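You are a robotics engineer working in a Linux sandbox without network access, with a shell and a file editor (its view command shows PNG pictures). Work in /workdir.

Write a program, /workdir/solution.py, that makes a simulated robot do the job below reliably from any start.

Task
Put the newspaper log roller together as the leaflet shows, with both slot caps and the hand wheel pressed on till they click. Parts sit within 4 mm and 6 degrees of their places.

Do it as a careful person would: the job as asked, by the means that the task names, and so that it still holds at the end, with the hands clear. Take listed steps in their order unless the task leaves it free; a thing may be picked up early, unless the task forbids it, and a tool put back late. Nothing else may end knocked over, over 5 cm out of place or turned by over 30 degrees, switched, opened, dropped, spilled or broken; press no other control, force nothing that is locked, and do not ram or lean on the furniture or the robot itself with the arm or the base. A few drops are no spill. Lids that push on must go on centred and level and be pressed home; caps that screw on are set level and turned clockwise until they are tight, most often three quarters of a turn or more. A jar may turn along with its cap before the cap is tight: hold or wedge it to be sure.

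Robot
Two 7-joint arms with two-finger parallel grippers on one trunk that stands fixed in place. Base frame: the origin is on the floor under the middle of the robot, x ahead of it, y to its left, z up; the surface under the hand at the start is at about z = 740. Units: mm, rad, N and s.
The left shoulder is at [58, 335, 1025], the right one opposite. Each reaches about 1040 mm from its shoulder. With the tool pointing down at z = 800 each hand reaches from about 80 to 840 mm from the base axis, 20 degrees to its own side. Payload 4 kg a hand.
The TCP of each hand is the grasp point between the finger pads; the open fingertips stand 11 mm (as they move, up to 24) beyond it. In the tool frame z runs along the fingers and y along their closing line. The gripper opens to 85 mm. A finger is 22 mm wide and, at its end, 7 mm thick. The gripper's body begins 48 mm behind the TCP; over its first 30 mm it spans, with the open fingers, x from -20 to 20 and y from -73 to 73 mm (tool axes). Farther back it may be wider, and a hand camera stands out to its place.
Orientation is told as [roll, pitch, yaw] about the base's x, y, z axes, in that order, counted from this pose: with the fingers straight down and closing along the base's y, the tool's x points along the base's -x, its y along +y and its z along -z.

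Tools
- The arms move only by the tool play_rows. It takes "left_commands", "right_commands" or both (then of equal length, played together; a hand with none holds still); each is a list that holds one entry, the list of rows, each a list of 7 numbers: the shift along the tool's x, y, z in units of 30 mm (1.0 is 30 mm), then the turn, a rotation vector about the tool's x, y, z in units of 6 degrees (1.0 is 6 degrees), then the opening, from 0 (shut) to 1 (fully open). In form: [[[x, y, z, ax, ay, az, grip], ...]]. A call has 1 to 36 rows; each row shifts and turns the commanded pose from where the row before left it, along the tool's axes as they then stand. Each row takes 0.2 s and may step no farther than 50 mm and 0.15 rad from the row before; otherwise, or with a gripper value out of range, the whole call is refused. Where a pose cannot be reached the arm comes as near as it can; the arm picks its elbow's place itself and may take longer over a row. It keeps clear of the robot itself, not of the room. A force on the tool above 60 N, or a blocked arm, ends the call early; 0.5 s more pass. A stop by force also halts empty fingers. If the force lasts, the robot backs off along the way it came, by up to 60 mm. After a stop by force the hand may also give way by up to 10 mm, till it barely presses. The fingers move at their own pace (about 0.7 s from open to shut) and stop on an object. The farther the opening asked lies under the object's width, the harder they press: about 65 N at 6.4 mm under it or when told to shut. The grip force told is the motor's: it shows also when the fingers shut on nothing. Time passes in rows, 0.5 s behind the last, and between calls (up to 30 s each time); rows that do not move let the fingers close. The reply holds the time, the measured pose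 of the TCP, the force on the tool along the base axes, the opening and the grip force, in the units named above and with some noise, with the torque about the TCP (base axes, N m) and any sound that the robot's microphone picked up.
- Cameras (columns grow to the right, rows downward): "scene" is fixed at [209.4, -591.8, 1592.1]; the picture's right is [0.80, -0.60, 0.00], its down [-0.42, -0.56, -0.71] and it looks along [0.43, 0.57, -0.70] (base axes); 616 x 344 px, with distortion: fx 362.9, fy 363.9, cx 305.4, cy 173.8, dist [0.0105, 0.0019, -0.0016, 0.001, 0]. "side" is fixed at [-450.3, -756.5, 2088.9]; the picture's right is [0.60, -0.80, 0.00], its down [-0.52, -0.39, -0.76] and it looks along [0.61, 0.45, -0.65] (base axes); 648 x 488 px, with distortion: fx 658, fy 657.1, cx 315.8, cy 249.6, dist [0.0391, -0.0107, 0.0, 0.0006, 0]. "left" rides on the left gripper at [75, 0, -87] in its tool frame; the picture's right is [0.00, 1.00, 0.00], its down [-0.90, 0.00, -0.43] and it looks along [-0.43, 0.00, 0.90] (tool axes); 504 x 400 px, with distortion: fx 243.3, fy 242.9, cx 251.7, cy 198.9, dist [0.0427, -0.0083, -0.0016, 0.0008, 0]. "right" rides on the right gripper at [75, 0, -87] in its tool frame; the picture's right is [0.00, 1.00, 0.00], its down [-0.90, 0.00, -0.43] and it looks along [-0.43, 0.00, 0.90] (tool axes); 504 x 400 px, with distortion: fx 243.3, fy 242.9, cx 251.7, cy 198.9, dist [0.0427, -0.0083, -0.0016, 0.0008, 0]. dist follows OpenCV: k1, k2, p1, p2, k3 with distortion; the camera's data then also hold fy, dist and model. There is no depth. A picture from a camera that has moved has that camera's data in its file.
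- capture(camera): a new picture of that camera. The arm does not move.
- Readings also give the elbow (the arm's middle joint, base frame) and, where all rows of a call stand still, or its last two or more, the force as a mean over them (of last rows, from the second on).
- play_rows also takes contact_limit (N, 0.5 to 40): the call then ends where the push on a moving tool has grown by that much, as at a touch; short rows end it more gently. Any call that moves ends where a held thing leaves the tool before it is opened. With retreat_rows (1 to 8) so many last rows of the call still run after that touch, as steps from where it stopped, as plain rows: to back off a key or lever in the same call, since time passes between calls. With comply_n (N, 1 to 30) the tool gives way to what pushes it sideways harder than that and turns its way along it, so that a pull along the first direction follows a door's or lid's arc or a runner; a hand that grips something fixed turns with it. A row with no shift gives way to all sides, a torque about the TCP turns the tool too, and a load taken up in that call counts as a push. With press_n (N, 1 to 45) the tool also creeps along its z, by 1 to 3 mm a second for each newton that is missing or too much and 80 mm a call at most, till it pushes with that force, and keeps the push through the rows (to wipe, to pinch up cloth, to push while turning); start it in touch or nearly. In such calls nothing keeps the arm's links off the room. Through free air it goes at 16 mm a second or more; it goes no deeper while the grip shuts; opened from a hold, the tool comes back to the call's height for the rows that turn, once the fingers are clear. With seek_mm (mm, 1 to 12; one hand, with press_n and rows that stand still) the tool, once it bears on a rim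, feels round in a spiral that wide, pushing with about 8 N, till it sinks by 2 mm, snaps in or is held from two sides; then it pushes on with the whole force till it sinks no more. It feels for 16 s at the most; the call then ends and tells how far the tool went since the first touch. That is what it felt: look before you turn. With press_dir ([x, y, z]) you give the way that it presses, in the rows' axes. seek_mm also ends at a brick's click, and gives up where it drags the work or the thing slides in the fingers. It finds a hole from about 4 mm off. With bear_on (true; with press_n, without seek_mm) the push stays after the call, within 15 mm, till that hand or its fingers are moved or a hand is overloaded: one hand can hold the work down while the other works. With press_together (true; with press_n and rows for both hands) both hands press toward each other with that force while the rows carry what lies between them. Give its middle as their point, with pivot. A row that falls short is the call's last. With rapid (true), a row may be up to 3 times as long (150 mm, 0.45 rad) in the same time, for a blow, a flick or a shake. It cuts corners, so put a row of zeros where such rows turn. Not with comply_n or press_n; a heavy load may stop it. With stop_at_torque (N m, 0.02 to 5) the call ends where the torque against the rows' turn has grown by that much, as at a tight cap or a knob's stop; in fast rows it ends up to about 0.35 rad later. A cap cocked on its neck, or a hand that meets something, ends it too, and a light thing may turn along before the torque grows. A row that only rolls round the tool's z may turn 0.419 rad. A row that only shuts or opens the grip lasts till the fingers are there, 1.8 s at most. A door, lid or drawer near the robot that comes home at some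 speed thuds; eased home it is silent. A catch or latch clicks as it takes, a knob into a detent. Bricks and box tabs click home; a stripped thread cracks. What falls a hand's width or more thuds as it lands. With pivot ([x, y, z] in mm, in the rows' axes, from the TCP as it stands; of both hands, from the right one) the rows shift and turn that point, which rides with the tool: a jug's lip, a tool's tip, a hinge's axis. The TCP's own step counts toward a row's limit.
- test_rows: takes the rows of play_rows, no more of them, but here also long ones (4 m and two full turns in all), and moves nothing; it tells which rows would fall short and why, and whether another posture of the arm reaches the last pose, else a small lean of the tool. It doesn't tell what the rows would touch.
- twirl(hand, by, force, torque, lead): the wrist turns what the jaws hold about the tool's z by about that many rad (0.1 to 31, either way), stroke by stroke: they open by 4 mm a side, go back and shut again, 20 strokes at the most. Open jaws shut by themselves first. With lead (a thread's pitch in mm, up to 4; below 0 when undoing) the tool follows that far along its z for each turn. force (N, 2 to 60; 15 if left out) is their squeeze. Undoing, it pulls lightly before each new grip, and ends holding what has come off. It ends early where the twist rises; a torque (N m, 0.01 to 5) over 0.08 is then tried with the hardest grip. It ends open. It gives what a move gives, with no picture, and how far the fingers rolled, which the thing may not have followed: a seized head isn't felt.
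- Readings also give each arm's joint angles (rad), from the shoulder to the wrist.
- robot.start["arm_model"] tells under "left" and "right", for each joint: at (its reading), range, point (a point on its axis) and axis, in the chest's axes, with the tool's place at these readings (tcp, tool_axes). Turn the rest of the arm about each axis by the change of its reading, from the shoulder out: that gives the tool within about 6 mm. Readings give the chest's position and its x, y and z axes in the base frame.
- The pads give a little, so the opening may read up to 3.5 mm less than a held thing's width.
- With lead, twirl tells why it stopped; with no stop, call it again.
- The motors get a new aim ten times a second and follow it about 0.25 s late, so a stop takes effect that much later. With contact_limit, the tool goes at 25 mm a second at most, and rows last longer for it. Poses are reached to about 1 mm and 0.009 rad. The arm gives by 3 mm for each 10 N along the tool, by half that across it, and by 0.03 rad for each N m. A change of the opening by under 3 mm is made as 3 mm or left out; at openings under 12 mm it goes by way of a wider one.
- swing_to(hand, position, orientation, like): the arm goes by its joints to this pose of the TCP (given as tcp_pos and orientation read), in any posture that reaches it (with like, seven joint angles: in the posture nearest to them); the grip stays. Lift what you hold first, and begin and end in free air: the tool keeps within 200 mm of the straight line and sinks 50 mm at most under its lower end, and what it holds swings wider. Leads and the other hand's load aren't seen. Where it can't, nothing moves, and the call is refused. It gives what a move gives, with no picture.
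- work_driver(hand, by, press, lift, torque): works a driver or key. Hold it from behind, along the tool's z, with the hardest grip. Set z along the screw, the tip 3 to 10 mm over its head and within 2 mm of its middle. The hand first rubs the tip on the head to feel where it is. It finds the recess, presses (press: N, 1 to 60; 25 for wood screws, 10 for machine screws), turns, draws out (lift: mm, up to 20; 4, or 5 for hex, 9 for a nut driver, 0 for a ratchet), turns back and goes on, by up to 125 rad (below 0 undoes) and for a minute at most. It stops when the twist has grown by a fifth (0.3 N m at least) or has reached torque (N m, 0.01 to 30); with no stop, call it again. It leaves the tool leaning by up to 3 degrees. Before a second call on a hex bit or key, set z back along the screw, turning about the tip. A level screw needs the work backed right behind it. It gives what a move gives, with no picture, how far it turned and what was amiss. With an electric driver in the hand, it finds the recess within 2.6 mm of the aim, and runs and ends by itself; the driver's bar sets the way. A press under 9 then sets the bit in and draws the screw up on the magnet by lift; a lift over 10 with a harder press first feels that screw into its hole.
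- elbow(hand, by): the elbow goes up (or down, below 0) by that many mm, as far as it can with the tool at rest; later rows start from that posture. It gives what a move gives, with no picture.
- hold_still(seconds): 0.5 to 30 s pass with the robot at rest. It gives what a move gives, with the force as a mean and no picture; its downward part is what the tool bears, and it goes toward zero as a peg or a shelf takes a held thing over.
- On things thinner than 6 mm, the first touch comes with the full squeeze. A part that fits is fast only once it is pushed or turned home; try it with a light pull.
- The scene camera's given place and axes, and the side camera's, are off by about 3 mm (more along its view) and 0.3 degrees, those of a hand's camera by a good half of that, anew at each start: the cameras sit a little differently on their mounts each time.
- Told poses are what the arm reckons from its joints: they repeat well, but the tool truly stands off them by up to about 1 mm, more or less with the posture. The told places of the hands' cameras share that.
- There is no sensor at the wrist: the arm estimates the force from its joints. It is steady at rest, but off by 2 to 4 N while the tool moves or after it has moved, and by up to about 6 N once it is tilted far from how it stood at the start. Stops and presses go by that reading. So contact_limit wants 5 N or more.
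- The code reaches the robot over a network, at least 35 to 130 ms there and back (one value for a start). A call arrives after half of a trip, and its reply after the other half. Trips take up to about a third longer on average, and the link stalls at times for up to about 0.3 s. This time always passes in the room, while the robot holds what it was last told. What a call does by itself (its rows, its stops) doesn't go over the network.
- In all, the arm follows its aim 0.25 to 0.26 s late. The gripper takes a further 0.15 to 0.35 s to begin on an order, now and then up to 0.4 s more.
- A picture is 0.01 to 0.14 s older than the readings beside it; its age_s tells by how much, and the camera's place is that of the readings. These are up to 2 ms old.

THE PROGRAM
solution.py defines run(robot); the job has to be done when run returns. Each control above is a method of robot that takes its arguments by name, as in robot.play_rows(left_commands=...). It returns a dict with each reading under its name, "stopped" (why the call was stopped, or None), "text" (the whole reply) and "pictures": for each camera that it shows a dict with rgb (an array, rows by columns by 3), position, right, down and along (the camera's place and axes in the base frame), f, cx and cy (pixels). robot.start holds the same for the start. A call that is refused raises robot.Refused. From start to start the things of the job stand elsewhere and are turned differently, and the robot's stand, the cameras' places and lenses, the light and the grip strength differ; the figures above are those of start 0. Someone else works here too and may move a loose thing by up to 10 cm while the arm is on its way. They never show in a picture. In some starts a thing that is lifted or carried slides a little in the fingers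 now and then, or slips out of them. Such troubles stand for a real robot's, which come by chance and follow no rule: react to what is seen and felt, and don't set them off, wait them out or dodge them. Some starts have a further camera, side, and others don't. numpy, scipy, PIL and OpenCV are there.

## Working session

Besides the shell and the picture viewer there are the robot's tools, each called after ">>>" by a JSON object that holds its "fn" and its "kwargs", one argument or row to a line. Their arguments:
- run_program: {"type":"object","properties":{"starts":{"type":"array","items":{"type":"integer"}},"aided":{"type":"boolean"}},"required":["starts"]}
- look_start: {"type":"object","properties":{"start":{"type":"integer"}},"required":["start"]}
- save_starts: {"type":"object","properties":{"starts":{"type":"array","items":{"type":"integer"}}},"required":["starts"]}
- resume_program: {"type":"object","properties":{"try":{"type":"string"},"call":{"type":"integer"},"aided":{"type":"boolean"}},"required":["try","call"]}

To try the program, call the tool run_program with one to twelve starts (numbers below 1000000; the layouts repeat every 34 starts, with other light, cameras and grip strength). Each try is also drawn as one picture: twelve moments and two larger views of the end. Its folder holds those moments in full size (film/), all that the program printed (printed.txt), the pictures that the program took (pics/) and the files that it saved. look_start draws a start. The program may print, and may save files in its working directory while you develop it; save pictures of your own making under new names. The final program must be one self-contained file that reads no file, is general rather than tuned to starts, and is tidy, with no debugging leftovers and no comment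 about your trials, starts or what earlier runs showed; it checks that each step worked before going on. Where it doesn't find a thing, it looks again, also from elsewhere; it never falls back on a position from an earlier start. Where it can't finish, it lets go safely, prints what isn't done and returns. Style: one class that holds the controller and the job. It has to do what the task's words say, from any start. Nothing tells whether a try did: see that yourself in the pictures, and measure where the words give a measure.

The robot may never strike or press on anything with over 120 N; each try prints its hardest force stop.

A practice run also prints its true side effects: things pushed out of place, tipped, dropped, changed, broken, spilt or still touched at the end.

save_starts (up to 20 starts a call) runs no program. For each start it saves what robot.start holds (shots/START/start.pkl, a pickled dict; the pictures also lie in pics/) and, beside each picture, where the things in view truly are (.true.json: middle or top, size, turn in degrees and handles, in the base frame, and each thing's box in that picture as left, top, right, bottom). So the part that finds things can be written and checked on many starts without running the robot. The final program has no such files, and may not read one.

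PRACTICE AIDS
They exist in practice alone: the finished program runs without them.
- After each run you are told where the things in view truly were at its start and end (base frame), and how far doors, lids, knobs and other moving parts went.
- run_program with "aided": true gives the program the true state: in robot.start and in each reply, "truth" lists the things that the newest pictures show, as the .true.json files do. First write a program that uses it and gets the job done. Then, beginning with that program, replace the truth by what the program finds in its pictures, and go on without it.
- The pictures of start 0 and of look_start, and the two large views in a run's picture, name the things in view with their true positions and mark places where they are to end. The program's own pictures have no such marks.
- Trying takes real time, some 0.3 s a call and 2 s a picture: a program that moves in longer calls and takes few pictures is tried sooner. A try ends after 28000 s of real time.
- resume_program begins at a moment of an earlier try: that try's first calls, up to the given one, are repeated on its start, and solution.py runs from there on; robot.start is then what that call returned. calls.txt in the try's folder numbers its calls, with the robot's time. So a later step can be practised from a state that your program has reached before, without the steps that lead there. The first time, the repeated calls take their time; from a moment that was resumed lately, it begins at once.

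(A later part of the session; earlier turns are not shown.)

```bash
cd /workdir; cat src/a_geo.py src/b_parts.py
```

```text
"""Puts the newspaper log roller together as its leaflet shows.

Every thing is a few convex solids. The hand cameras find it by its colour and
outline and measure it by its edges. A grasp is chosen that suits both the
place where a part lies and the place where it belongs; over that place the
part is measured again in the fingers, and then it is lowered by feel.
Units are mm, rad and N; a pose is a 4 x 4 matrix in the robot's base frame.
"""
from functools import lru_cache
from itertools import cycle, product
from types import SimpleNamespace as Data

import cv2
import numpy as np
from numpy.linalg import inv, norm
from scipy.spatial import ConvexHull
from scipy.spatial.transform import Rotation

TABLE = 740.0
TABLE_AREA = ((250, 1000), (-720, 720))
UP = np.array([0.0, 0.0, 1.0])
HANDS = ('left', 'right')


# Poses and solids

def pose(shift=(0, 0, 0), turn=(0, 0, 0)):
    """The pose with this origin and this rotation vector."""
    T = np.eye(4)
    T[:3, :3] = cv2.Rodrigues(np.array(turn, float))[0]
    T[:3, 3] = shift
    return T


def turned(axis, degrees):
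    return pose(turn=np.eye(3)[axis] * np.radians(degrees))


def shifted(T, shift):
    return pose(shift) @ T


def carry(T, points):
    return np.asarray(points, float) @ T[:3, :3].T + T[:3, 3]


def turn_of(T):
    return Rotation.from_matrix(T[:3, :3]).as_rotvec()


def apart(A, B):
    """The distance and the angle in degrees between two poses."""
    return norm(A[:3, 3] - B[:3, 3]), np.degrees(norm(turn_of(inv(A) @ B)))


def box(xs, ys, zs):
    return np.array(list(product(xs, ys, zs)), float)


def rod(axis, centre, radius, ends, sides=24):
    angles = np.arange(sides) * 2 * np.pi / sides
    radius /= np.sqrt(np.cos(np.pi / sides))
    ring = centre + radius * np.c_[np.cos(angles), np.sin(angles)]
    return np.vstack([np.insert(ring, axis, end, axis=1) for end in ends])


def rim(outer, inner, zs, y=0):
    """Four walls round a rectangle, given by its outer and inner half sizes."""
    return ([box((-outer[0], outer[0]), (y + s * inner[1], y + s * outer[1]), zs) for s in (1, -1)]
            + [box((s * inner[0], s * outer[0]), (y - inner[1], y + inner[1]), zs) for s in (1, -1)])


def faces(solid):
    planes = ConvexHull(solid).equations
    return planes[np.unique(planes.round(5), axis=0, return_index=True)[1]]


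def edge_samples(solid, step):
    """Rows of: a point on an edge, the edge's direction, both faces' normals, a weight."""
    hull = ConvexHull(solid)
    rows = []
    for face, neighbours in enumerate(hull.neighbors):
        for k, other in enumerate(neighbours):
            first, second = hull.equations[face, :3], hull.equations[other, :3]
            if other > face and first @ second < 0.99999:
                a, b = solid[np.delete(hull.simplices[face], k)]
                length = norm(b - a)
                count = max(1, int(length / step))
                rows += [[*(a + (i + 0.5) / count * (b - a)), *((b - a) / length), *first, *second,
                          min(1, length / step)] for i in range(count)]
    return np.array(rows)


def shape(body, trim=(), holes=(), step=3.0):
    """A model from the solids that have the thing's colour, its other solids and its holes."""
    solids = [*body, *trim]
    planes = [faces(solid) for solid in solids]
    rows = [edge_samples(hole, step) for hole in holes]
    for solid, own in zip(solids, planes):
        edges = edge_samples(solid, step)
        for other in planes:
            if other is not own:
                edges = edges[(edges[:, :3] @ other[:, :3].T + other[:, 3]).max(1) > 0.01]
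        rows.append(edges)
    rows = np.vstack(rows)
    corners = np.vstack(body)
    low, high = corners.min(0), corners.max(0)
    inside = np.random.default_rng(0).uniform(low, high, (6000, 3))
    inside = inside[gap(stack(planes[:len(body)]), inside) < -0.5][:150]
    return Data(body=body, solids=solids, planes=planes, walls=stack(planes), core=inside,
                points=rows[:, :3], along=rows[:, 3:6], normals=(rows[:, 6:9], rows[:, 9:12]),
                weight=rows[:, 12], smooth=(rows[:, 6:9] * rows[:, 9:12]).sum(1) > 0.85,
                centre=(low + high) / 2, radius=norm(np.vstack(solids) - (low + high) / 2, axis=1).max())


def stack(planes):
    """The face planes of several convex solids, made ready for gap() and hidden()."""
    return Data(planes=np.vstack(planes), starts=np.cumsum([0] + [len(p) for p in planes[:-1]]))


def walls_of(things):
    """The faces of these things, in the base frame."""
    return stack([planes @ back for thing in things for back in [inv(thing.T)] for planes in thing.shape.planes])


def gap(walls, points):
    """How far each point is at least from the solids; below zero inside one."""
    heights = points @ walls.planes[:, :3].T + walls.planes[:, 3]
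    return np.maximum.reduceat(heights, walls.starts, axis=1).min(1)


def hidden(walls, points, eye, grow):
    """Which points the solids, grown by so much, hide from the eye."""
    near = points @ walls.planes[:, :3].T + walls.planes[:, 3] - grow
    far = walls.planes[:, :3] @ eye + walls.planes[:, 3] - grow
    crossing = near / np.where(near == far, 1, near - far)
    enters = np.where(near > 0, np.where(far > 0, 2, crossing), 0)
    leaves = np.where((near <= 0) & (far > 0), crossing, 1)
    return (np.maximum.reduceat(enters, walls.starts, axis=1)
            < np.minimum.reduceat(leaves, walls.starts, axis=1)).any(1)


# The things of the job, each in the axes that it has on the finished machine:
# x away from the robot, y along the shafts to the left, z up.

def cheek_solids():
    def prong(*levels):
        return np.vstack([box((s * inner, s * outer), (-6, 6), (z,)) for inner, outer, z in levels])
    solids = [box((-35, 35), (-6, 6), (-60, -4))]
    for s in (1, -1):
        solids += [prong((6.3, 35, -4), (6.3, 19.7, 25)), prong((6.3, 19.7, 25), (6.3, 19.7, 57), (7.7, 19.7, 60))]
    return solids


def base_shape():
    trim = rim((32, 95), (29, 92), (18, 23))
    for s in (1, -1):
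        trim += rim((39.3, 10.3), (35.5, 6.5), (18, 38), s * 112)
        trim += [rod(2, (-60, s * 70), 8, (18, 62)), rod(2, (-60, s * 70), 4, (62, 78))]
        trim += [rod(2, (x, s * 138), 7, (18, 19), 16) for x in (-72.5, 57.5)]
    return shape([box((-85, 70), (-150, 150), (0, 18))], trim, step=4)


def leaflet_shape():
    """The leaflet's stand, known by the two large pictures at the foot of its sheet."""
    sheet = pose((-96.5, 0, 0)) @ turned(1, -63)
    pictures = ([(16, -32), (16, -163), (86, -163), (86, -32)],
                [(48, 151), (16, 79), (39, 51), (71, 69), (95, 125)])
    body = [carry(sheet, [(*corner, z) for corner in outline for z in (0, -1.5)]) for outline in pictures]
    stand = np.vstack([box((-95.5, 96.5), (-210, 210), (0,)), box((39,), (-210, 210), (264,))])
    return shape(body, [stand], step=8)


def lie(height, turn=np.eye(4), rest=None):
    """A way to lie: the height of the thing's middle, its attitude, and the rest under it."""
    rest = rest and Data(name='rest', colour='wood', shape=shape(rest, step=20))
    return Data(T=pose((0, 0, height)) @ turn, rest=rest)


def grip(axis, width, points, bites, squeeze=85):
    """A way to hold: the closing axis, where the pads meet it, and how far the tips go past, the best first."""
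    return Data(axis=axis, width=width, points=points, bites=bites, shut=max(width - squeeze, 0))


def along_y(offsets, z=0):
    return [(0, y, z) for y in sorted({*offsets, *np.negative(offsets)})]


def trough_shape():
    def outline(x, y, z):
        return np.vstack([box((-x, x), (2.5 - y, y - 2.5), (z,)), box((2.5 - x, x - 2.5), (-y, y), (z,))])
    return shape([np.vstack([outline(26.6, 89.6, -14), outline(27.1, 90.1, 14)])], holes=[box((-25, 25), (-88, 88), (-14, 14.1))])


def shaft_rest(top):
    return [box((-26, 26), (-80, 80), (0, 8))] + [box((-21, 21), (s * 66, s * 80), (8, top)) for s in (1, -1)]


SAME = np.eye(4)
HALF_TURN = [SAME, turned(2, 180)]
ROUND = [turned(1, 15 * k) for k in range(24)]
ON_SIDE, ON_FACE, ON_BACK, UPSIDE_DOWN = turned(1, 90), turned(0, -90), turned(0, 90), turned(1, 180)

BASE = Data(name='base', colour='wood', shape=base_shape(), lies=[lie(0)], twins=[SAME])
LEAFLET = Data(name='leaflet', colour='print', shape=leaflet_shape(), lies=[lie(0)], twins=[SAME])
TROUGH = Data(
    name='water trough', colour='blue', twins=HALF_TURN,
    shape=trough_shape(),
    lies=[lie(14), lie(14, UPSIDE_DOWN), lie(27.5, ON_SIDE)],
    grips=[grip(0, 55, along_y((0, 12, 35, 70), 5), (10, 5), squeeze=5)])
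CHEEK = Data(
    name='side cheek', colour='green', twins=HALF_TURN, shape=shape(cheek_solids()),
    lies=[lie(68, rest=[box((-45, 45), (-22, 22), (0, 8)), box((-42, 42), (-13, 13), (8, 26))]),
          lie(60), lie(6, ON_BACK), lie(35, ON_SIDE)],
    grips=[grip(1, 12, [(0, 0, 45)], (14, 7)), grip(0, 70, [(0, 0, -16), (0, 0, -45)], (8, 3, 0, -3)),
           grip(0, 40, [(0, 0, 40)], (8, 3, 0, -3))])
SPINDLE = Data(
    name='winding spindle', colour='steel', twins=ROUND,
    shape=shape([rod(1, (0, 0), 11, (-104.4, 104.4)), rod(1, (0, 0), 6, (104.4, 121)),
                 rod(1, (0, 0), 6, (-148.5, -104.4))], [rod(1, (0, 0), 9, (-134.7, -131.4))]),
    lies=[lie(19, rest=shaft_rest(19)), lie(11)],
    grips=[grip(0, 22, along_y((0, 10, 20, 50, 90)), (8.5, 6, 3))])
ROLLER = Data(
    name='pressure roller', colour='dark', twins=[a @ b for a in HALF_TURN for b in ROUND],
    shape=shape([rod(1, (0, 0), 16, (-104.4, 104.4))], [rod(1, (0, 0), 6, (s * 104.4, s * 121.8)) for s in (1, -1)]),
    lies=[lie(24, rest=shaft_rest(24)), lie(16)],
    grips=[grip(0, 32, along_y((0, 10, 20, 50, 90)), (12, 8, 4))])
CAP = Data(
    name='slot cap', colour='dark', twins=HALF_TURN, shape=shape([box((-23.4, 23.4), (-9.4, 9.4), (-8, 8))], step=2),
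    lies=[lie(8), lie(9.5, ON_BACK), lie(8, UPSIDE_DOWN), lie(23.5, ON_SIDE)],
    grips=[grip(1, 19, [(0, 0, 0)], (5.5, 2, -1, -4)), grip(0, 47, [(0, 0, 0)], (5.5, 2, -1, -4))])
BOARD = Data(
    name='feed board', colour='wood', twins=[a @ b for a in HALF_TURN for b in (SAME, UPSIDE_DOWN)],
    shape=shape([box((-18, 18), (-95, 95), (-6, 6))], holes=[rod(2, (0, s * 70), 4.3, (-6.1, 6.1)) for s in (1, -1)]),
    lies=[lie(6), lie(18, ON_SIDE)],
    grips=[grip(0, 36, along_y((0, 12, 30, 80)), (3.5, 1))])
WHEEL = Data(
    name='hand wheel', colour='yellow', twins=ROUND,
    shape=shape([rod(1, (0, 0), 26, (-16, 1), 32), rod(1, (0, 0), 12, (1, 16))], holes=[rod(1, (0, 0), 7.5, (8, 16.1))]),
    lies=[lie(32, rest=[box((-35, 35), (-42, 28), (0, 8)), box((-25, 25), (-24, 8), (8, 18))]),
          lie(16, ON_BACK), lie(16, ON_FACE), lie(26)],
    grips=[grip(0, 52, [(0, -7.5, 0)], (11, 6, 2, -1))])


COLLAR = np.array([(x, y, 0) for x in (-7, 0, 7) for y in range(-137, -128)], float)


def goal_for(kind, T, depth=0, way=-UP, click=False, let_go=0, lie=None):
    """Where a part is to go, the depth and way it goes in, and how far short of it the fingers open.

    A goal with a lie is a stopover on the table.
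    """
    return Data(kind=kind, T=T, depth=depth, way=np.array(way, float), click=click, let_go=let_go, lie=lie)


STEPS = [goal_for(TROUGH, pose((0, 0, 32)), 5),
         goal_for(CHEEK, pose((0, -112, 78)), 20),
         goal_for(CHEEK, pose((0, 112, 78)), 20),
         goal_for(SPINDLE, pose((0, 0, 80)), 69),
         goal_for(ROLLER, pose((0, 0, 107)), 47),
         goal_for(CAP, pose((0, -112, 136)), 10, click=True),
         goal_for(CAP, pose((0, 112, 136)), 10, click=True),
         goal_for(BOARD, pose((-60, 0, 69)), 15, let_go=9),
         goal_for(WHEEL, pose((0, -151, 80)), 14, way=(0, 1, 0), click=True)]


def thing_at(kind, T, way=None, score=1):
    """A thing of this kind in this pose, and the way it lies on the table if it does."""
    return Data(kind=kind, shape=kind.shape, T=T, way=way, score=score)


def rests_of(things):
    """The holders and rests that these things lie on."""
    return [thing_at(thing.way.rest, thing.T @ inv(thing.way.T)) for thing in things if thing.way and thing.way.rest]


# The gripper, in the tool's axes

CAMERA = np.array([75.0, 0.0, -87.0])


def tip_reach(opening):
    """How far the fingertips stand beyond the TCP."""
    return 11 + 53.9 * (np.sqrt(1 - ((opening / 2 - 5.1) / 57) ** 2) - 0.755)


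@lru_cache(None)
def gripper_shape(opening):
    """What the gripper hides from its own camera."""
    tip, half = tip_reach(opening), opening / 2
    solids = [np.vstack([box((-20, 20), (-20, 20), (-53,)), box((-38, 38), (-34, 34), (-70, -160))])]
    for s in (1, -1):
        def slab(x, ys, zs):
            return box((-x, x), s * np.array(ys), zs)
        solids += [slab(11, (half, half + 6.5), (tip - 37.5, tip)),
                   np.vstack([slab(7, (half + 6, half + 11), (tip - 7,)), slab(13, (half + 2, half + 13), (tip - 40, tip - 50))]),
                   np.vstack([slab(13, (half + 2, half + 13), (tip - 50,)), slab(20, (5, 22), (-80,))]),
                   np.vstack([slab(13, (half + 10, half + 27), (tip - 45,)), slab(13, (half + 31.5,), (tip - 50,)),
                              slab(13, (25, 60 + opening / 7), (-62 - opening / 5, -90))])]
    return Data(solids=solids, planes=[faces(solid) for solid in solids])


@lru_cache(None)
def hand_points(opening):
    """Points all over the gripper, its camera and the wrist, to keep them clear of things."""
    housing = [box((-59, 105), (-20, 20), (-78, -118)), box((0, 75), (-47, 47), (-135, -160)),
               rod(2, (0, 0), 52, (-160, -360), 8)]
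    return np.vstack([*(solids := gripper_shape(opening).solids + housing),
                      *(edge_samples(solid, 7 + 13 * (np.ptp(solid) > 200))[:, :3] for solid in solids)])


def pad_shape(opening):
    """The outline of the two finger pads, by which a hand camera is calibrated."""
    tip, sides = tip_reach(opening), np.array([0.1, 7.2]) + opening / 2
    pads = shape([np.vstack([box((-11, 11), s * sides, (tip - 37.5, tip - 3.5)), box((-7.5, 7.5), s * sides, (tip,))])
                  for s in (1, -1)], step=1.5)
    pads.smooth[:] = True
    pads.weight *= pads.points[:, 2] > tip - 36
    return pads
```

```bash
cd /workdir; cat src/c_vision.py
```

```text
# Seeing

LIKELY, SURE = 0.3, 0.45
FLIPS = [SAME] + [turned(axis, 180) for axis in range(3)]


def colours_of(image):
    """The picture scaled to the table's white, and a mask for each colour of the things."""
    logs = np.log(image + 5)
    tint = logs[..., :2] - logs[..., 1:]
    light = image.mean(2)
    plain = (light > 0.7 * np.percentile(light, 90)) & (np.abs(tint[..., 0] - np.median(tint[light > np.percentile(light, 85)][:, 0])) < 0.05)
    image = image / np.median(image[plain], axis=0)
    logs = np.log(image + 0.02)
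    red, yellow, light = logs[..., 0] - logs[..., 1], logs[..., 1] - logs[..., 2], image.mean(2)
    grey = (np.abs(red) < 0.09) & (np.abs(yellow) < 0.16)
    around = cv2.medianBlur(np.clip(150 * light, 0, 255).astype(np.uint8), 61) / 150
    return image * 200, dict(
        blue=(yellow < -0.14) & (red < -0.06),
        green=(red < -0.09) & (yellow > 0.08),
        yellow=(yellow > 0.68) & (red > 0.05),
        wood=(red > 0.09) & (yellow > 0.2) & (yellow < 0.7),
        dark=(light < 0.5) & (np.abs(red) < 0.13) & (np.abs(yellow) < 0.2),
        brass=(red > 0.06) & (yellow > 0.2),
        steel=grey & (light > 0.3),
        shine=grey & (light > 0.3) & (np.abs(light - np.maximum(around, 0.8)) > 0.12),
        print=light < 0.6,
        white=grey & (light > 0.8))


def view_of(picture, hand, tool, opening, mount):
    """A hand camera's picture with all that is needed to measure in it."""
    T = np.eye(4)
    T[:3] = np.column_stack([picture[key] for key in ('right', 'down', 'along', 'position')])
    T[:3, :3] = Rotation.from_matrix(T[:3, :3]).as_matrix()
    image, colours = colours_of(cv2.GaussianBlur(picture['rgb'].astype(np.float32), (0, 0), 0.7))
    return Data(T=T @ mount, image=image, colours=colours, size=np.array(image.shape[1::-1]),
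                focus=np.array([picture['f'], picture.get('fy', picture['f'])]),
                centre=np.array([picture['cx'], picture['cy']]), lens=picture.get('dist', np.zeros(5)),
                hand=hand, opening=opening, gripper=Data(shape=gripper_shape(round(opening)), T=tool))


def project(view, points):
    local = (points - view.T[:3, 3]) @ view.T[:3, :3]
    x, y = np.clip(local[:, :2] / np.maximum(local[:, 2:], 1e-3), -1.6, 1.6).T
    k1, k2, p1, p2, k3 = view.lens
    r2 = x * x + y * y
    scale = 1 + r2 * (k1 + r2 * (k2 + r2 * k3))
    return np.c_[x * scale + 2 * p1 * x * y + p2 * (r2 + 2 * x * x),
                 y * scale + 2 * p2 * x * y + p1 * (r2 + 2 * y * y)] * view.focus + view.centre


def rays(view, pixels):
    bent = (np.asarray(pixels) - view.centre) / view.focus
    local = np.c_[bent / (1 + view.lens[0] * (bent * bent).sum(1, keepdims=True)), np.ones(len(bent))]
    return local @ view.T[:3, :3].T / norm(local, axis=1, keepdims=True)


def on_level(view, pixel, z):
    """Where the ray of this pixel meets the level z."""
    ray = rays(view, [pixel])[0]
    return view.T[:3, 3] + ray * (z - view.T[2, 3]) / min(ray[2], -0.05)


def in_sight(view, points, others):
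    """The indices of the points that lie in the picture, with none of these things before them."""
    pixels = project(view, points)
    index = np.flatnonzero(((pixels > 3) & (pixels < view.size - 4)).all(1))
    if not len(index):
        return index
    eye, middle = view.T[:3, 3], points[index].mean(0)
    spread, way = norm(points[index] - middle, axis=1).max(), middle - eye
    near = [view.gripper] if view.gripper else []
    for thing in others:
        offset = carry(thing.T, thing.shape.centre) - eye
        if norm(offset - way * np.clip(offset @ way / (way @ way), 0, 1)) < spread + thing.shape.radius:
            near.append(thing)
    return index[~hidden(walls_of(near), points[index], eye, 0.8)] if near else index


def edges_in_sight(view, thing, others, outline_only=False):
    """The edge samples that the camera should see: points, directions and weights."""
    model = thing.shape
    eye = carry(inv(thing.T), view.T[:3, 3])
    first, second = (((eye - model.points) * normal).sum(1) > 0 for normal in model.normals)
    index = np.flatnonzero(np.where(model.smooth | outline_only, first ^ second, first | second))
    index = index[in_sight(view, carry(thing.T, model.points[index]), [t for t in others if t is not thing])]
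    index = index[~hidden(model.walls, model.points[index], eye, -0.02)]
    return carry(thing.T, model.points[index]), model.along[index] @ thing.T[:3, :3].T, model.weight[index]


def find_edges(view, points, along, reach):
    """For each edge sample: its pixel and normal, the offset to the nearest clear edge, and its strength."""
    pixels = project(view, points)
    tangent = project(view, points + 0.2 * along) - pixels
    tangent /= norm(tangent, axis=1, keepdims=True) + 1e-9
    normal = tangent[:, ::-1] * [1, -1]
    steps = np.arange(-reach - 1, reach + 1.01, 0.5)
    line = pixels[:, None] + steps[:, None] * normal[:, None]
    profile = sum(cv2.remap(view.image, (line + side * tangent[:, None]).astype(np.float32), None, cv2.INTER_LINEAR,
                            borderMode=cv2.BORDER_REPLICATE) for side in (-1.2, 0, 1.2)) / 3
    slope, steps = norm(profile[:, 2:] - profile[:, :-2], axis=2), steps[1:-1]
    peaks = (slope[:, 1:-1] >= slope[:, :-2]) & (slope[:, 1:-1] > slope[:, 2:])
    merit = peaks * np.minimum(slope[:, 1:-1], 25) * np.exp(-0.5 * (steps[1:-1] / (0.6 * reach)) ** 2)
    best, rows = merit.argmax(1) + 1, np.arange(len(points))
    before, top, after = (slope[rows, best + k] for k in (-1, 0, 1))
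    offset = steps[best] + 0.25 * (before - after) / np.minimum(before - 2 * top + after, -1e-6)
    # Blur shifts an edge toward its darker side.
    ends = [profile[rows, np.clip(best + 1 + k, 0, len(steps) + 1)].mean(1) + 1 for k in (-4, 4)]
    offset += 0.3 * np.log(ends[1] / ends[0])
    found = merit.max(1) > 0
    return pixels, normal, offset * found, top * found


def freedom(members, frame, mm, degrees):
    """Lets these things or views move together, by about so much along and round a frame's axes.

    Without a frame each moves in its own axes.
    """
    return Data(members=[(m, SAME if frame is None else inv(m.T) @ frame) for m in members],
                sigma=np.r_[np.broadcast_to(mm, 3), np.radians(np.broadcast_to(degrees, 3))] + 1e-6)


def lying(thing):
    """The freedom of a thing that lies on the table, or else anyhow."""
    height, tilt = (0, 0) if thing.way else (4, 4)
    return freedom([thing], pose(thing.T[:3, 3]), (20, 20, height), (tilt, tilt, 15))


def fit(pairs, freedoms, others, doubt):
    """Moves things and views, off by up to doubt mm, till each pair of a view and a thing agrees in its edges."""
    sigma = np.concatenate([f.sigma for f in freedoms])
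    moved = np.zeros(len(sigma))
    for span in np.geomspace(doubt, 0.7, 3 + int(2 * np.log(doubt))):
        matrix, vector = np.diag(1 / sigma ** 2), -moved / sigma ** 2
        for view, thing in pairs:
            points, along, weight = edges_in_sight(view, thing, others)
            if len(points) < 3:
                continue
            reach = max(1.5, span * view.focus[0] / norm(points.mean(0) - view.T[:3, 3]))
            pixels, normal, offset, strength = find_edges(view, points, along, reach)
            weight = weight * np.clip((strength - 2.5) / 10, 0, 1) / (1 + (offset / (0.3 * reach)) ** 2) ** 2
            slope = np.column_stack([((project(view, points + step) - pixels) * normal).sum(1) / 0.01
                                     for step in 0.01 * np.eye(3)])
            rows = np.zeros((len(points), len(sigma)))
            for k, free in enumerate(freedoms):
                for member, local in free.members:
                    if member is thing or member is view:
                        frame = member.T @ local
                        effect = np.c_[slope @ frame[:3, :3], np.cross(points - frame[:3, 3], slope) @ frame[:3, :3]]
                        rows[:, 6 * k:6 * k + 6] += effect if member is thing else -effect
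            matrix += rows.T @ (rows * weight[:, None])
            vector += rows.T @ (weight * offset)
        step = np.linalg.solve(matrix, vector)
        moved += step
        for free, change in zip(freedoms, step.reshape(-1, 6)):
            for member, local in free.members:
                member.T = member.T @ local @ pose(change[:3], change[3:]) @ inv(local)
    return moved.reshape(-1, 6)


def coloured(view, colour, points, others):
    """For those of the points that are in sight: whether the picture has this colour there."""
    columns, rows = project(view, points[in_sight(view, points, others)]).round().astype(int).T
    return view.colours[colour][rows, columns]


def evidence(thing, views, others):
    """How much of the thing these views show, and the shares of its colour and outline found there."""
    others = [t for t in others if t is not thing]
    colour, collar, outline, found = [], [], np.zeros(3), np.zeros(3)
    for view in views:
        shown = coloured(view, thing.kind.colour, carry(thing.T, thing.shape.core), others)
        if len(shown) < 5:
            continue
        colour += list(shown)
        if thing.kind is SPINDLE and len(shown := coloured(view, 'brass', carry(thing.T, COLLAR), others)):
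            collar.append(shown.any())
        points, along, weight = edges_in_sight(view, thing, others, outline_only=True)
        if len(points):
            _, _, offset, strength = find_edges(view, points, along, 2.5)
            direction = np.abs(along @ thing.T[:3, :3]).argmax(1)
            outline += np.bincount(direction, weight, 3)
            found += np.bincount(direction, weight * np.clip((strength - 2.5) / 4, 0, 1)
                                 * np.clip(2 - np.abs(offset), 0, 1), 3)
    share = sum(colour) / max(len(colour), 1) * (0.5 + 0.5 * np.mean(collar) if collar else 1)
    edges = (found / np.sqrt(outline + 1)).sum() / max((outline / np.sqrt(outline + 1)).sum(), 1)
    return Data(seen=len(colour) / len(thing.shape.core), colour=share, edges=edges, score=share * edges)


def silhouette(view, solids, T, origin=(0, 0), size=None):
    canvas = np.zeros(tuple(view.size if size is None else size)[::-1], np.uint8)
    for solid in solids:
        corners = ((project(view, carry(T, solid)) - origin) * 16).astype(np.int32)
        cv2.fillConvexPoly(canvas, cv2.convexHull(corners), 1, cv2.LINE_8, 4)
    return canvas


def patches_of(view, kind):
    """Where the table shows the colour by which this kind of thing stands out."""
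    mask = view.colours['shine' if kind is SPINDLE else kind.colour]
    white = cv2.findNonZero(cv2.erode(view.colours['white'].astype(np.uint8), np.ones((7, 7))))
    if white is None:
        return mask
    return mask & (cv2.fillConvexPoly(np.zeros(mask.shape, np.uint8), cv2.convexHull(white), 1) > 0)


def colour_map(view, kind, others):
    """+1 where the picture has this kind's colour, -1 where not, and 0 where a known thing is."""
    known = silhouette(view, view.gripper.shape.solids, view.gripper.T)
    for thing in others:
        known |= silhouette(view, thing.shape.solids, thing.T)
    return (2 * patches_of(view, kind).astype(np.float32) - 1) * (cv2.dilate(known, np.ones((5, 5))) == 0)


def template(view, model, T):
    """Weights that add up to 1 on a colour map that shows the model alone, and their top left pixel."""
    pixels = project(view, carry(T, np.vstack(model.body)))
    origin = np.floor(pixels.min(0)).astype(int) - 5
    inside = silhouette(view, model.body, T, origin, np.ceil(pixels.max(0)).astype(int) + 6 - origin)
    border = cv2.dilate(inside, np.ones((9, 9), np.uint8)) - inside
    return (0.65 * inside / max(inside.sum(), 1) - 0.35 * border / max(border.sum(), 1)).astype(np.float32), origin


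def guesses(kind, lies, view, others):
    """Rough poses in which a thing of this kind, in one of these lies, would explain a patch of its colour."""
    signs = colour_map(view, kind, others)
    patches = cv2.morphologyEx((signs > 0).astype(np.uint8), cv2.MORPH_OPEN, np.ones((3, 3)))
    _, _, stats, middles = cv2.connectedComponentsWithStats(cv2.dilate(patches, np.ones((3, 3))))
    margin = 400
    signs = np.pad(signs, margin)
    extent = np.ptp(np.vstack(kind.shape.body), axis=0)
    step = np.clip(30 * np.sort(extent)[1] / extent.max(), 4, 12)
    both_ways = any(apart(twin, HALF_TURN[1])[1] < 1 for twin in kind.twins)
    result = []
    for (left, top, width, height, area), middle in zip(stats[1:], middles[1:]):
        for way in lies:
            spot = on_level(view, middle, TABLE + carry(way.T, kind.shape.centre)[2])
            if not all(low < c < high for c, (low, high) in zip(spot, TABLE_AREA)):
                continue
            for yaw in np.arange(0, 180 if both_ways and abs(way.T[2, 2]) > 0.5 else 360, step):
                T = turned(2, yaw) @ way.T
                T[:3, 3] = spot - T[:3, :3] @ kind.shape.centre
                weights, origin = template(view, kind.shape, T)
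                if area < 0.15 * (weights > 0).sum() or max(weights.shape) > margin:
                    break
                slack = np.minimum(np.abs([width, height] - np.array(weights.shape[::-1])) // 2 + 12, 100)
                x, y = np.maximum(origin - slack + margin, 0)
                window = signs[y:y + weights.shape[0] + 2 * slack[1], x:x + weights.shape[1] + 2 * slack[0]]
                _, score, _, at = cv2.minMaxLoc(cv2.matchTemplate(window, weights, cv2.TM_CCORR))
                if score > 0.3:
                    pixel = project(view, spot[None])[0] + np.add(at, (x, y)) - margin - origin
                    T[:3, 3] += on_level(view, pixel, spot[2]) - spot
                    result.append(thing_at(kind, T, way, score))
    return result


def mismatch(kind, A, B):
    """The distance and the least angle between two poses of a thing, counting its look-alike attitudes."""
    relative = A[:3, :3].T @ B[:3, :3]
    best = max(np.trace(relative @ twin[:3, :3]) for twin in kind.twins)
    return norm(A[:3, 3] - B[:3, 3]), np.degrees(np.arccos(np.clip((best - 1) / 2, -1, 1)))


def best_of(rough, views, others, tries=12):
    """Fits the most likely of these rough poses and returns the one with the best evidence, or None."""
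    tried, best = [], None
    for guess in sorted(rough, key=lambda g: -g.score):
        kind = guess.kind
        if any(way is guess.way and np.less(mismatch(kind, T, guess.T), (7, 10)).all() for way, T in tried):
            continue
        tried.append((guess.way, guess.T))
        fit([(view, guess) for view in views], [lying(guess)], others + rests_of([guess]), 10)
        proof = evidence(guess, views, others + rests_of([guess]))
        guess.score = proof.score * proof.seen / (proof.seen + 0.2) * (1 if guess.way is kind.lies[0] else 0.85)
        if best is None or guess.score > best.score:
            best = guess
        if len(tried) == tries or best.score > 0.78:
            break
    return best


def better(*things):
    return max(filter(None, things), key=lambda thing: thing.score, default=None)


def find(kind, views, others, hints=(), lies=None):
    """A thing of this kind that these views show on the table besides the known ones, or None."""
    lies = lies or [way for way in kind.lies if apart(way.T, SAME)[1] < 1]
    best = best_of(hints, views, others)
    if best is None or best.score < 0.7:
        rough = sorted((g for view in views for g in guesses(kind, lies, view, others)), key=lambda g: -g.score)[:150]
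        for guess in rough:
            core = carry(guess.T, kind.shape.core[:40])
            shown = np.concatenate([coloured(view, kind.colour, core, others) for view in views])
            guess.score *= (shown.sum() / (len(shown) + 1)) ** 2 * (1 if guess.way is kind.lies[0] else 0.8)
        best = better(best, best_of(rough, views, others))
    return best if best is not None and best.score > LIKELY else None


def clues(view, kind, others):
    """Where the picture has this kind's colour unexplained, and up to what height a thing may be hidden at each pixel."""
    alike = silhouette(view, view.gripper.shape.solids, view.gripper.T)
    cover = np.zeros(alike.shape, np.float32)
    for thing in others:
        same = thing.kind.colour == kind.colour or {thing.kind.colour, kind.colour} <= {'dark', 'steel', 'print'}
        for solid in thing.shape.solids:
            mask = silhouette(view, [solid], thing.T)
            cover = np.maximum(cover, mask * np.float32(carry(thing.T, solid)[:, 2].max()))
            if same or all(solid is not part for part in thing.shape.body):
                alike |= mask
    known = (cover > 0).astype(np.uint8)
    unsure = (cv2.dilate(alike, np.ones((5, 5))) > 0) | (cv2.dilate(known, np.ones((5, 5))) > known)
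    fresh = cv2.morphologyEx((patches_of(view, kind) & ~unsure).astype(np.uint8), cv2.MORPH_OPEN, np.ones((2, 2))) > 0
    cover[unsure | view.colours[kind.colour] & (kind is not SPINDLE)] = np.inf
    return Data(view=view, fresh=fresh, cover=cover)


def votes(clue, points):
    """+1 for the points that lie before a fresh patch, -1 for those that cannot be part of the thing, else 0."""
    pixels = project(clue.view, points)
    inside = ((pixels > 0) & (pixels < clue.view.size - 1)).all(1)
    columns, rows = (pixels * inside[:, None]).round().astype(int).T
    return inside * np.where(clue.fresh[rows, columns], 1.0, -1.0 * (points[:, 2] > clue.cover[rows, columns]))


def evolve(kind, marks, spot, others, rng):
    """Breeds poses near this spot, in any attitude, till they fill the fresh patches and nothing else."""
    model, eyes, ways = kind.shape, [], []
    for clue in marks:
        way = rays(clue.view, np.argwhere(clue.fresh)[:, ::-1])
        way = rng.permutation(way[norm(np.cross(way, spot - clue.view.T[:3, 3]), axis=1) < model.radius + 10])[:40]
        eyes, ways = eyes + [clue.view.T[:3, 3]] * len(way), ways + list(way)
    if not ways:
        return []
    eyes, ways, core = np.array(eyes), np.array(ways), model.core[:40] - model.centre
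    half = np.ptp(np.vstack(model.body), axis=0) / 2
    near = [t for t in others if gap(walls_of([t]), spot[None])[0] < model.radius + 10]

    def merit(places, turns):
        R = turns.as_matrix()
        points = (places[:, None] + core @ R.transpose(0, 2, 1)).reshape(-1, 3)
        filled = sum(votes(clue, points) for clue in marks) / len(marks)
        if near:
            filled -= 2 * (gap(walls_of(near), points) < -1)
        start, way = (eyes - places[:, None]) @ R, ways @ R + 1e-9
        crossings = np.array([(side * half - start) / way for side in (-1, 1)])
        covered = (crossings.min(0).max(2) < crossings.max(0).min(2)).mean(1)
        sunk = np.maximum(TABLE - points[:, 2], 0)
        return (filled - sunk / 2).reshape(len(places), -1).mean(1) + covered

    count = 1500
    places = spot + rng.normal(0, 0.2 * model.radius, (count, 3))
    turns = (Rotation.from_rotvec(rng.normal(0, 0.25, (count, 3))) * Rotation.from_rotvec(UP * rng.uniform(0, 7, (count, 1)))
             * Rotation.from_matrix([kind.lies[k].T[:3, :3] for k in rng.integers(len(kind.lies), size=count)]))
    for spread in np.geomspace(0.25, 0.015, 14):
        parents = np.repeat(np.argsort(-merit(places, turns))[:25], 12)
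        noise = rng.normal(0, spread, (2, len(parents), 3)) * (np.arange(len(parents)) % 12 > 0)[:, None]
        places, turns = places[parents] + 0.5 * model.radius * noise[0], Rotation.from_rotvec(noise[1]) * turns[parents]
    T = pose(places[0], turns[0].as_rotvec())
    return [thing_at(kind, T @ flip @ pose(-model.centre)) for flip in FLIPS]


def hunt(kind, views, others):
    """The thing of this kind that best explains the fresh patches of its colour, however it lies; or None."""
    marks = [clues(view, kind, others) for view in views]
    grid = box(*(np.arange(low, high, 8) for low, high in TABLE_AREA), TABLE + np.arange(6, 150, 12))
    tally = sum(votes(clue, grid) for clue in marks)
    best, rng = None, np.random.default_rng(0)
    for _ in range(3):
        if tally.max() < 2 or best and best.score > 0.6:
            break
        around = norm(grid - grid[tally.argmax()], axis=1) < 2 * kind.shape.radius
        spot = grid[around & (tally >= 0.7 * tally.max())].mean(0)
        tally[around] = 0
        shown = [clue for clue in marks if len(in_sight(clue.view, spot[None], []))]
        best = better(best, best_of(evolve(kind, shown, spot, others, rng), [clue.view for clue in shown], others))
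    return best if best is not None and best.score > LIKELY else None


def overlap(view, thing, others):
    """The share of the thing's outline that has its colour just inside and another just outside."""
    points, along, weight = edges_in_sight(view, thing, others, outline_only=True)
    if not len(points):
        return 0
    pixels, normal, _, _ = find_edges(view, points, along, 1.5)
    body = silhouette(view, thing.shape.body, thing.T)
    sides = [tuple(np.clip(pixels + side * normal, 0, view.size - 1).round().astype(int).T[::-1]) for side in (2, -2)]
    change = [np.subtract(*(mask[side].astype(int) for side in sides)) for mask in (body, view.colours[thing.kind.colour])]
    direction = np.abs(along @ thing.T[:3, :3]).argmax(1)
    found, outline = (np.bincount(direction, weight * share, 3) for share in (change[0] * change[1], np.abs(change[0])))
    return (found / np.sqrt(outline + 1)).sum() / max((outline / np.sqrt(outline + 1)).sum(), 1)


def in_fingers(view, held, others):
    """Where a held part is: it may have slid down between the pads since it was gripped."""
    tool, options = view.gripper.T, []
    for gripped, slide in product(held.gripped, (0, 4, 8, 12)):
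        part = thing_at(held.kind, shifted(tool @ gripped, -UP * slide))
        fit([(view, part)], [freedom([part], tool, (1.5, 0.3, 1.5), 0.3)], others, 3)
        part.score = evidence(part, [view], others).score
        options.append((part.score + overlap(view, part, others) - 0.015 * apart(part.T, tool @ gripped)[0], part))
    return max(options, key=lambda option: option[0])[1]


def as_seen(view, machine, others):
    """The things of the machine, moved together to where this view shows them."""
    machine = [Data(**vars(thing)) for thing in machine]
    together = freedom(machine, machine[0].T, (1.5, 1.5, 0.5), (0.05, 0.05, 0.3))
    fit([(view, thing) for thing in machine], [together], machine + others, 5)
    return machine


def calibrate(views, base):
    """Corrects these views for how each hand's camera sits on its mount, and returns the corrections."""
    own = {hand: [view for view in views if view.hand == hand] for hand in HANDS}
    bare = {hand: [Data(**{**vars(view), 'gripper': None}) for view in own[hand]] for hand in HANDS}
    told = {hand: bare[hand][0].T for hand in HANDS}
    pairs = [(view, base) for view in views]
    pads = [(copy, Data(shape=pad_shape(view.opening), T=view.gripper.T))
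            for hand in HANDS for view, copy in zip(own[hand], bare[hand])]
    for stage, doubt in ((pairs, 8), (pairs + pads, 5)):
        freedoms = [freedom(own[hand] + bare[hand], None, (1, 1, 2), 0.17) for hand in HANDS]
        freedoms += [lying(base)] + [freedom([view], None, 0.4, 0.03) for view in views]
        fit(stage, freedoms, [], doubt)
    return {hand: inv(told[hand]) @ bare[hand][0].T for hand in HANDS}
```

```bash
cd /workdir; cat src/d_reach.py
```

```text
# Reaching and holding

DOWN = np.diag([-1.0, 1.0, -1.0, 1.0])
UPPER_ARM, FOREARM, WRIST = 420.7, 314.4, 309.5
OPEN = 85
SKEWS = np.array([0, 4, -4, 8, -8, 12, -12, 16, -16])
SKEW_TURNS = [np.array([turned(axis, skew) for skew in SKEWS]) for axis in (0, 1)]


def hand_pose(x, y, z, yaw, lean_x=0, lean_y=0):
    """The tool's pose: fingers down, turned by yaw, then leaned about the base's x and y."""
    return pose((x, y, z), (lean_x, lean_y, 0)) @ pose(turn=(0, 0, yaw)) @ DOWN


def arm_state(shoulder, tools):
    """For tool poses: the way from shoulder to wrist, the yaw that suits the wrist best, and the twist from it."""
    arm = tools[..., :3, 3] - WRIST * tools[..., :3, 2] - shoulder
    easy = np.arctan2(arm[..., 1], arm[..., 0]) + np.pi
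    yaw = np.arctan2(-tools[..., 1, 0] - tools[..., 0, 1], tools[..., 1, 1] - tools[..., 0, 0])
    return arm, easy, (yaw - easy + np.pi) % (2 * np.pi) - np.pi


def stance(shoulder, T):
    """The arguments of hand_pose() for this pose, with the yaw that the wrist can reach."""
    _, easy, twist = arm_state(shoulder, T)
    lean = np.cross(T[:3, 2], UP)
    lean *= np.arctan2(norm(lean), -T[2, 2]) / (norm(lean) + 1e-12)
    return np.r_[T[:3, 3], easy + twist, lean[:2]]


def strain(shoulder, tools, most_twist=2.6):
    """How awkward these tool poses are for the arm; infinite where it cannot take them."""
    arm, _, twist = arm_state(shoulder, tools)
    stretch, level = norm(arm, axis=-1), norm(arm[..., :2], axis=-1)
    slope = np.arctan2(arm[..., 2], level) - np.arccos(np.clip(
        (FOREARM ** 2 + stretch ** 2 - UPPER_ARM ** 2) / (2 * FOREARM * stretch), -1, 1))
    bend = np.arccos(np.clip(np.cos(slope) * (arm[..., :2] * tools[..., :2, 2]).sum(-1) / level
                             + np.sin(slope) * tools[..., 2, 2], -1, 1))
    lean = np.arccos(np.clip(-tools[..., 2, 2], -1, 1))
    possible = (stretch > 290) & (stretch < 726) & (np.abs(twist) < most_twist) & (bend > 0.25) & (bend < 1.97) & (lean < 1.15)
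    return np.where(possible, (lean / 0.45) ** 2 + (twist / 2.2) ** 4 + np.maximum(stretch - 690, 0) / 50, np.inf)


def within_reach(shoulder, T):
    """This pose, leaned outward as far as the arm needs it."""
    axis = np.cross(T[:3, 3] - shoulder, UP)
    for lean in np.arange(0, 1.1, 0.04):
        leaned = pose(T[:3, 3], lean * axis / norm(axis)) @ shifted(T, -T[:3, 3])
        if np.isfinite(strain(shoulder, leaned, np.pi)):
            return leaned
    raise RuntimeError(f'{T[:3, 3].round()} is out of reach')


def path(shoulder, poses, step, turn=0.14):
    """The poses, at most so far apart, on the way from the first of these through all others."""
    stances = [stance(shoulder, T) for T in poses]
    for a, b in zip(stances, stances[1:]):
        count = int(max(norm((b - a)[:3]) / step, (abs(b[3] - a[3]) + norm((b - a)[4:])) / turn)) + 1
        yield from (hand_pose(*(a + (b - a) * k / count)) for k in range(1, count + 1))


def clearance(points, tools, things):
    """How near these points of the hand come to the things and the table, in any of these tool poses."""
    least = np.inf
    for tool in tools:
        placed = carry(tool, points)
        least = min(least, placed[:, 2].min() - TABLE)
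        for thing in things:
            local = carry(inv(thing.T), placed)
            near = norm(local - thing.shape.centre, axis=1) < thing.shape.radius + 30
            if near.any():
                least = min(least, gap(thing.shape.walls, local[near]).min())
    return least


def grasps(kind, hold):
    """The tool's poses in a part's axes for this way to hold it, square and askew, each with a cost.

    A grasp is watched if the hand's camera sees the part's end.
    """
    across = np.eye(3)[hold.axis]
    poses, costs, watched = [], [], []
    for point, (rank, bite), side, angle in product(hold.points, enumerate(hold.bites), (1, -1), range(0, 360, 6)):
        z = turned(hold.axis, angle)[:3, :3] @ -UP
        T = pose(z * (bite - tip_reach(hold.width)))
        T[:3, :3] = np.column_stack([np.cross(side * across, z), side * across, z])
        poses.append(shifted(SKEW_TURNS[1 - hold.axis] @ T, point))
        costs.append(rank + abs(point[1]) / 30 + (hold is not kind.grips[0]))
        corners = carry(inv(poses[-1][0]), kind.shape.body[0]) - CAMERA
        watched.append((corners[:, 0] < 0.16 * corners[:, 2]).all())
    return Data(hold=hold, T=np.array(poses), cost=np.array(costs), watched=np.array(watched))


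def effort(shoulder, width, tools, shift):
    """The strain of gripping in these poses and of moving on by the shift; infinite where the table is in the way."""
    result = np.maximum(strain(shoulder, tools), strain(shoulder, shifted(tools, shift)))
    points = hand_points(width)
    possible = tools[np.isfinite(result)]
    lowest = (possible[:, 2, :3] @ points[ConvexHull(points).vertices].T).min(1) + possible[:, 2, 3]
    result[np.isfinite(result)] += np.where(lowest > TABLE + 1.5, 0, np.inf)
    return result


def plans(shoulders, ways, part, goal):
    """The grasps with which an arm reaches both the part and its goal, each with its easiest poses at both ends.

    A part on the bare table may be taken with the pads a little askew; it mostly rights itself between them.
    """
    twins = np.array(part.kind.twins)
    count = len(SKEWS) if part.way and not part.way.rest else 1
    for way, hand in product(ways, HANDS):
        ends = effort(shoulders[hand], way.hold.width, goal.T @ twins @ way.T[:, :1], -goal.way * (goal.depth + 7))
        usable = np.flatnonzero(np.isfinite(ends.min(1)) & (way.watched | bool(goal.lie)))
        takes = (twins[:, None] @ way.T[usable, None, :count]).reshape(len(usable), len(twins) * count, 4, 4)
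        starts = effort(shoulders[hand], way.hold.width, part.T @ takes, UP * 25) + np.tile((SKEWS[:count] / 5) ** 2, len(twins))
        for k, take, start in zip(usable, takes, starts):
            if np.isfinite(least := way.cost[k] + start.min() + ends[k].min()):
                yield Data(hand=hand, part=part, goal=goal, hold=way.hold, grasp=way.T[k, 0], cost=least,
                           takes=[(start[i] - start.min(), take[i], way.T[k, i % count]) for i in np.argsort(start)[:4]],
                           twins=[(ends[k, i] - ends[k].min(), twins[i]) for i in np.argsort(ends[k])[:4]])


def completed(plan, things):
    """Gives the plan its easiest poses in which the hand touches nothing else; None if there are none."""
    width, goal = plan.hold.width, plan.goal
    others = [thing for thing in things if thing is not plan.part]
    rise = [UP * height for height in (0, 12, 30, 60)]

    def free(opening, tool, shifts, obstacles, margin):
        return all(clearance(hand_points(opening), [shifted(tool, shift)], obstacles) > margin for shift in shifts)

    takes = ((cost, take, askew, opening) for cost, take, askew in plan.takes
             if cost < np.inf and free(width, plan.part.T @ take, rise[:1], others, 1.5)
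             for opening in np.minimum(width + np.array([26, 18, 12]), OPEN).tolist()
             if free(opening, plan.part.T @ take, rise, things, 2))
    twins = ((cost, twin) for cost, twin in plan.twins
             if cost < np.inf and free(width + 5, shifted(goal.T @ twin @ plan.grasp, UP * goal.let_go),
                                       rise + [-goal.way * (goal.depth + 7)], others, 1.5))
    if (start := next(takes, None)) and (end := next(twins, None)):
        (first, plan.take, askew, plan.opening), (second, plan.twin) = start, end
        plan.gripped = [inv(plan.grasp)] + [inv(askew)] * (not np.allclose(askew, plan.grasp))
        plan.cost += first + second
        return plan
    return None


def easiest(options, things):
    """The completed plan of the least cost among these, or None."""
    best = None
    for plan in sorted(options, key=lambda option: option.cost)[:2000]:
        if best and plan.cost >= best.cost:
            break
        if completed(plan, things) and (best is None or plan.cost < best.cost):
            best = plan
    return best
```

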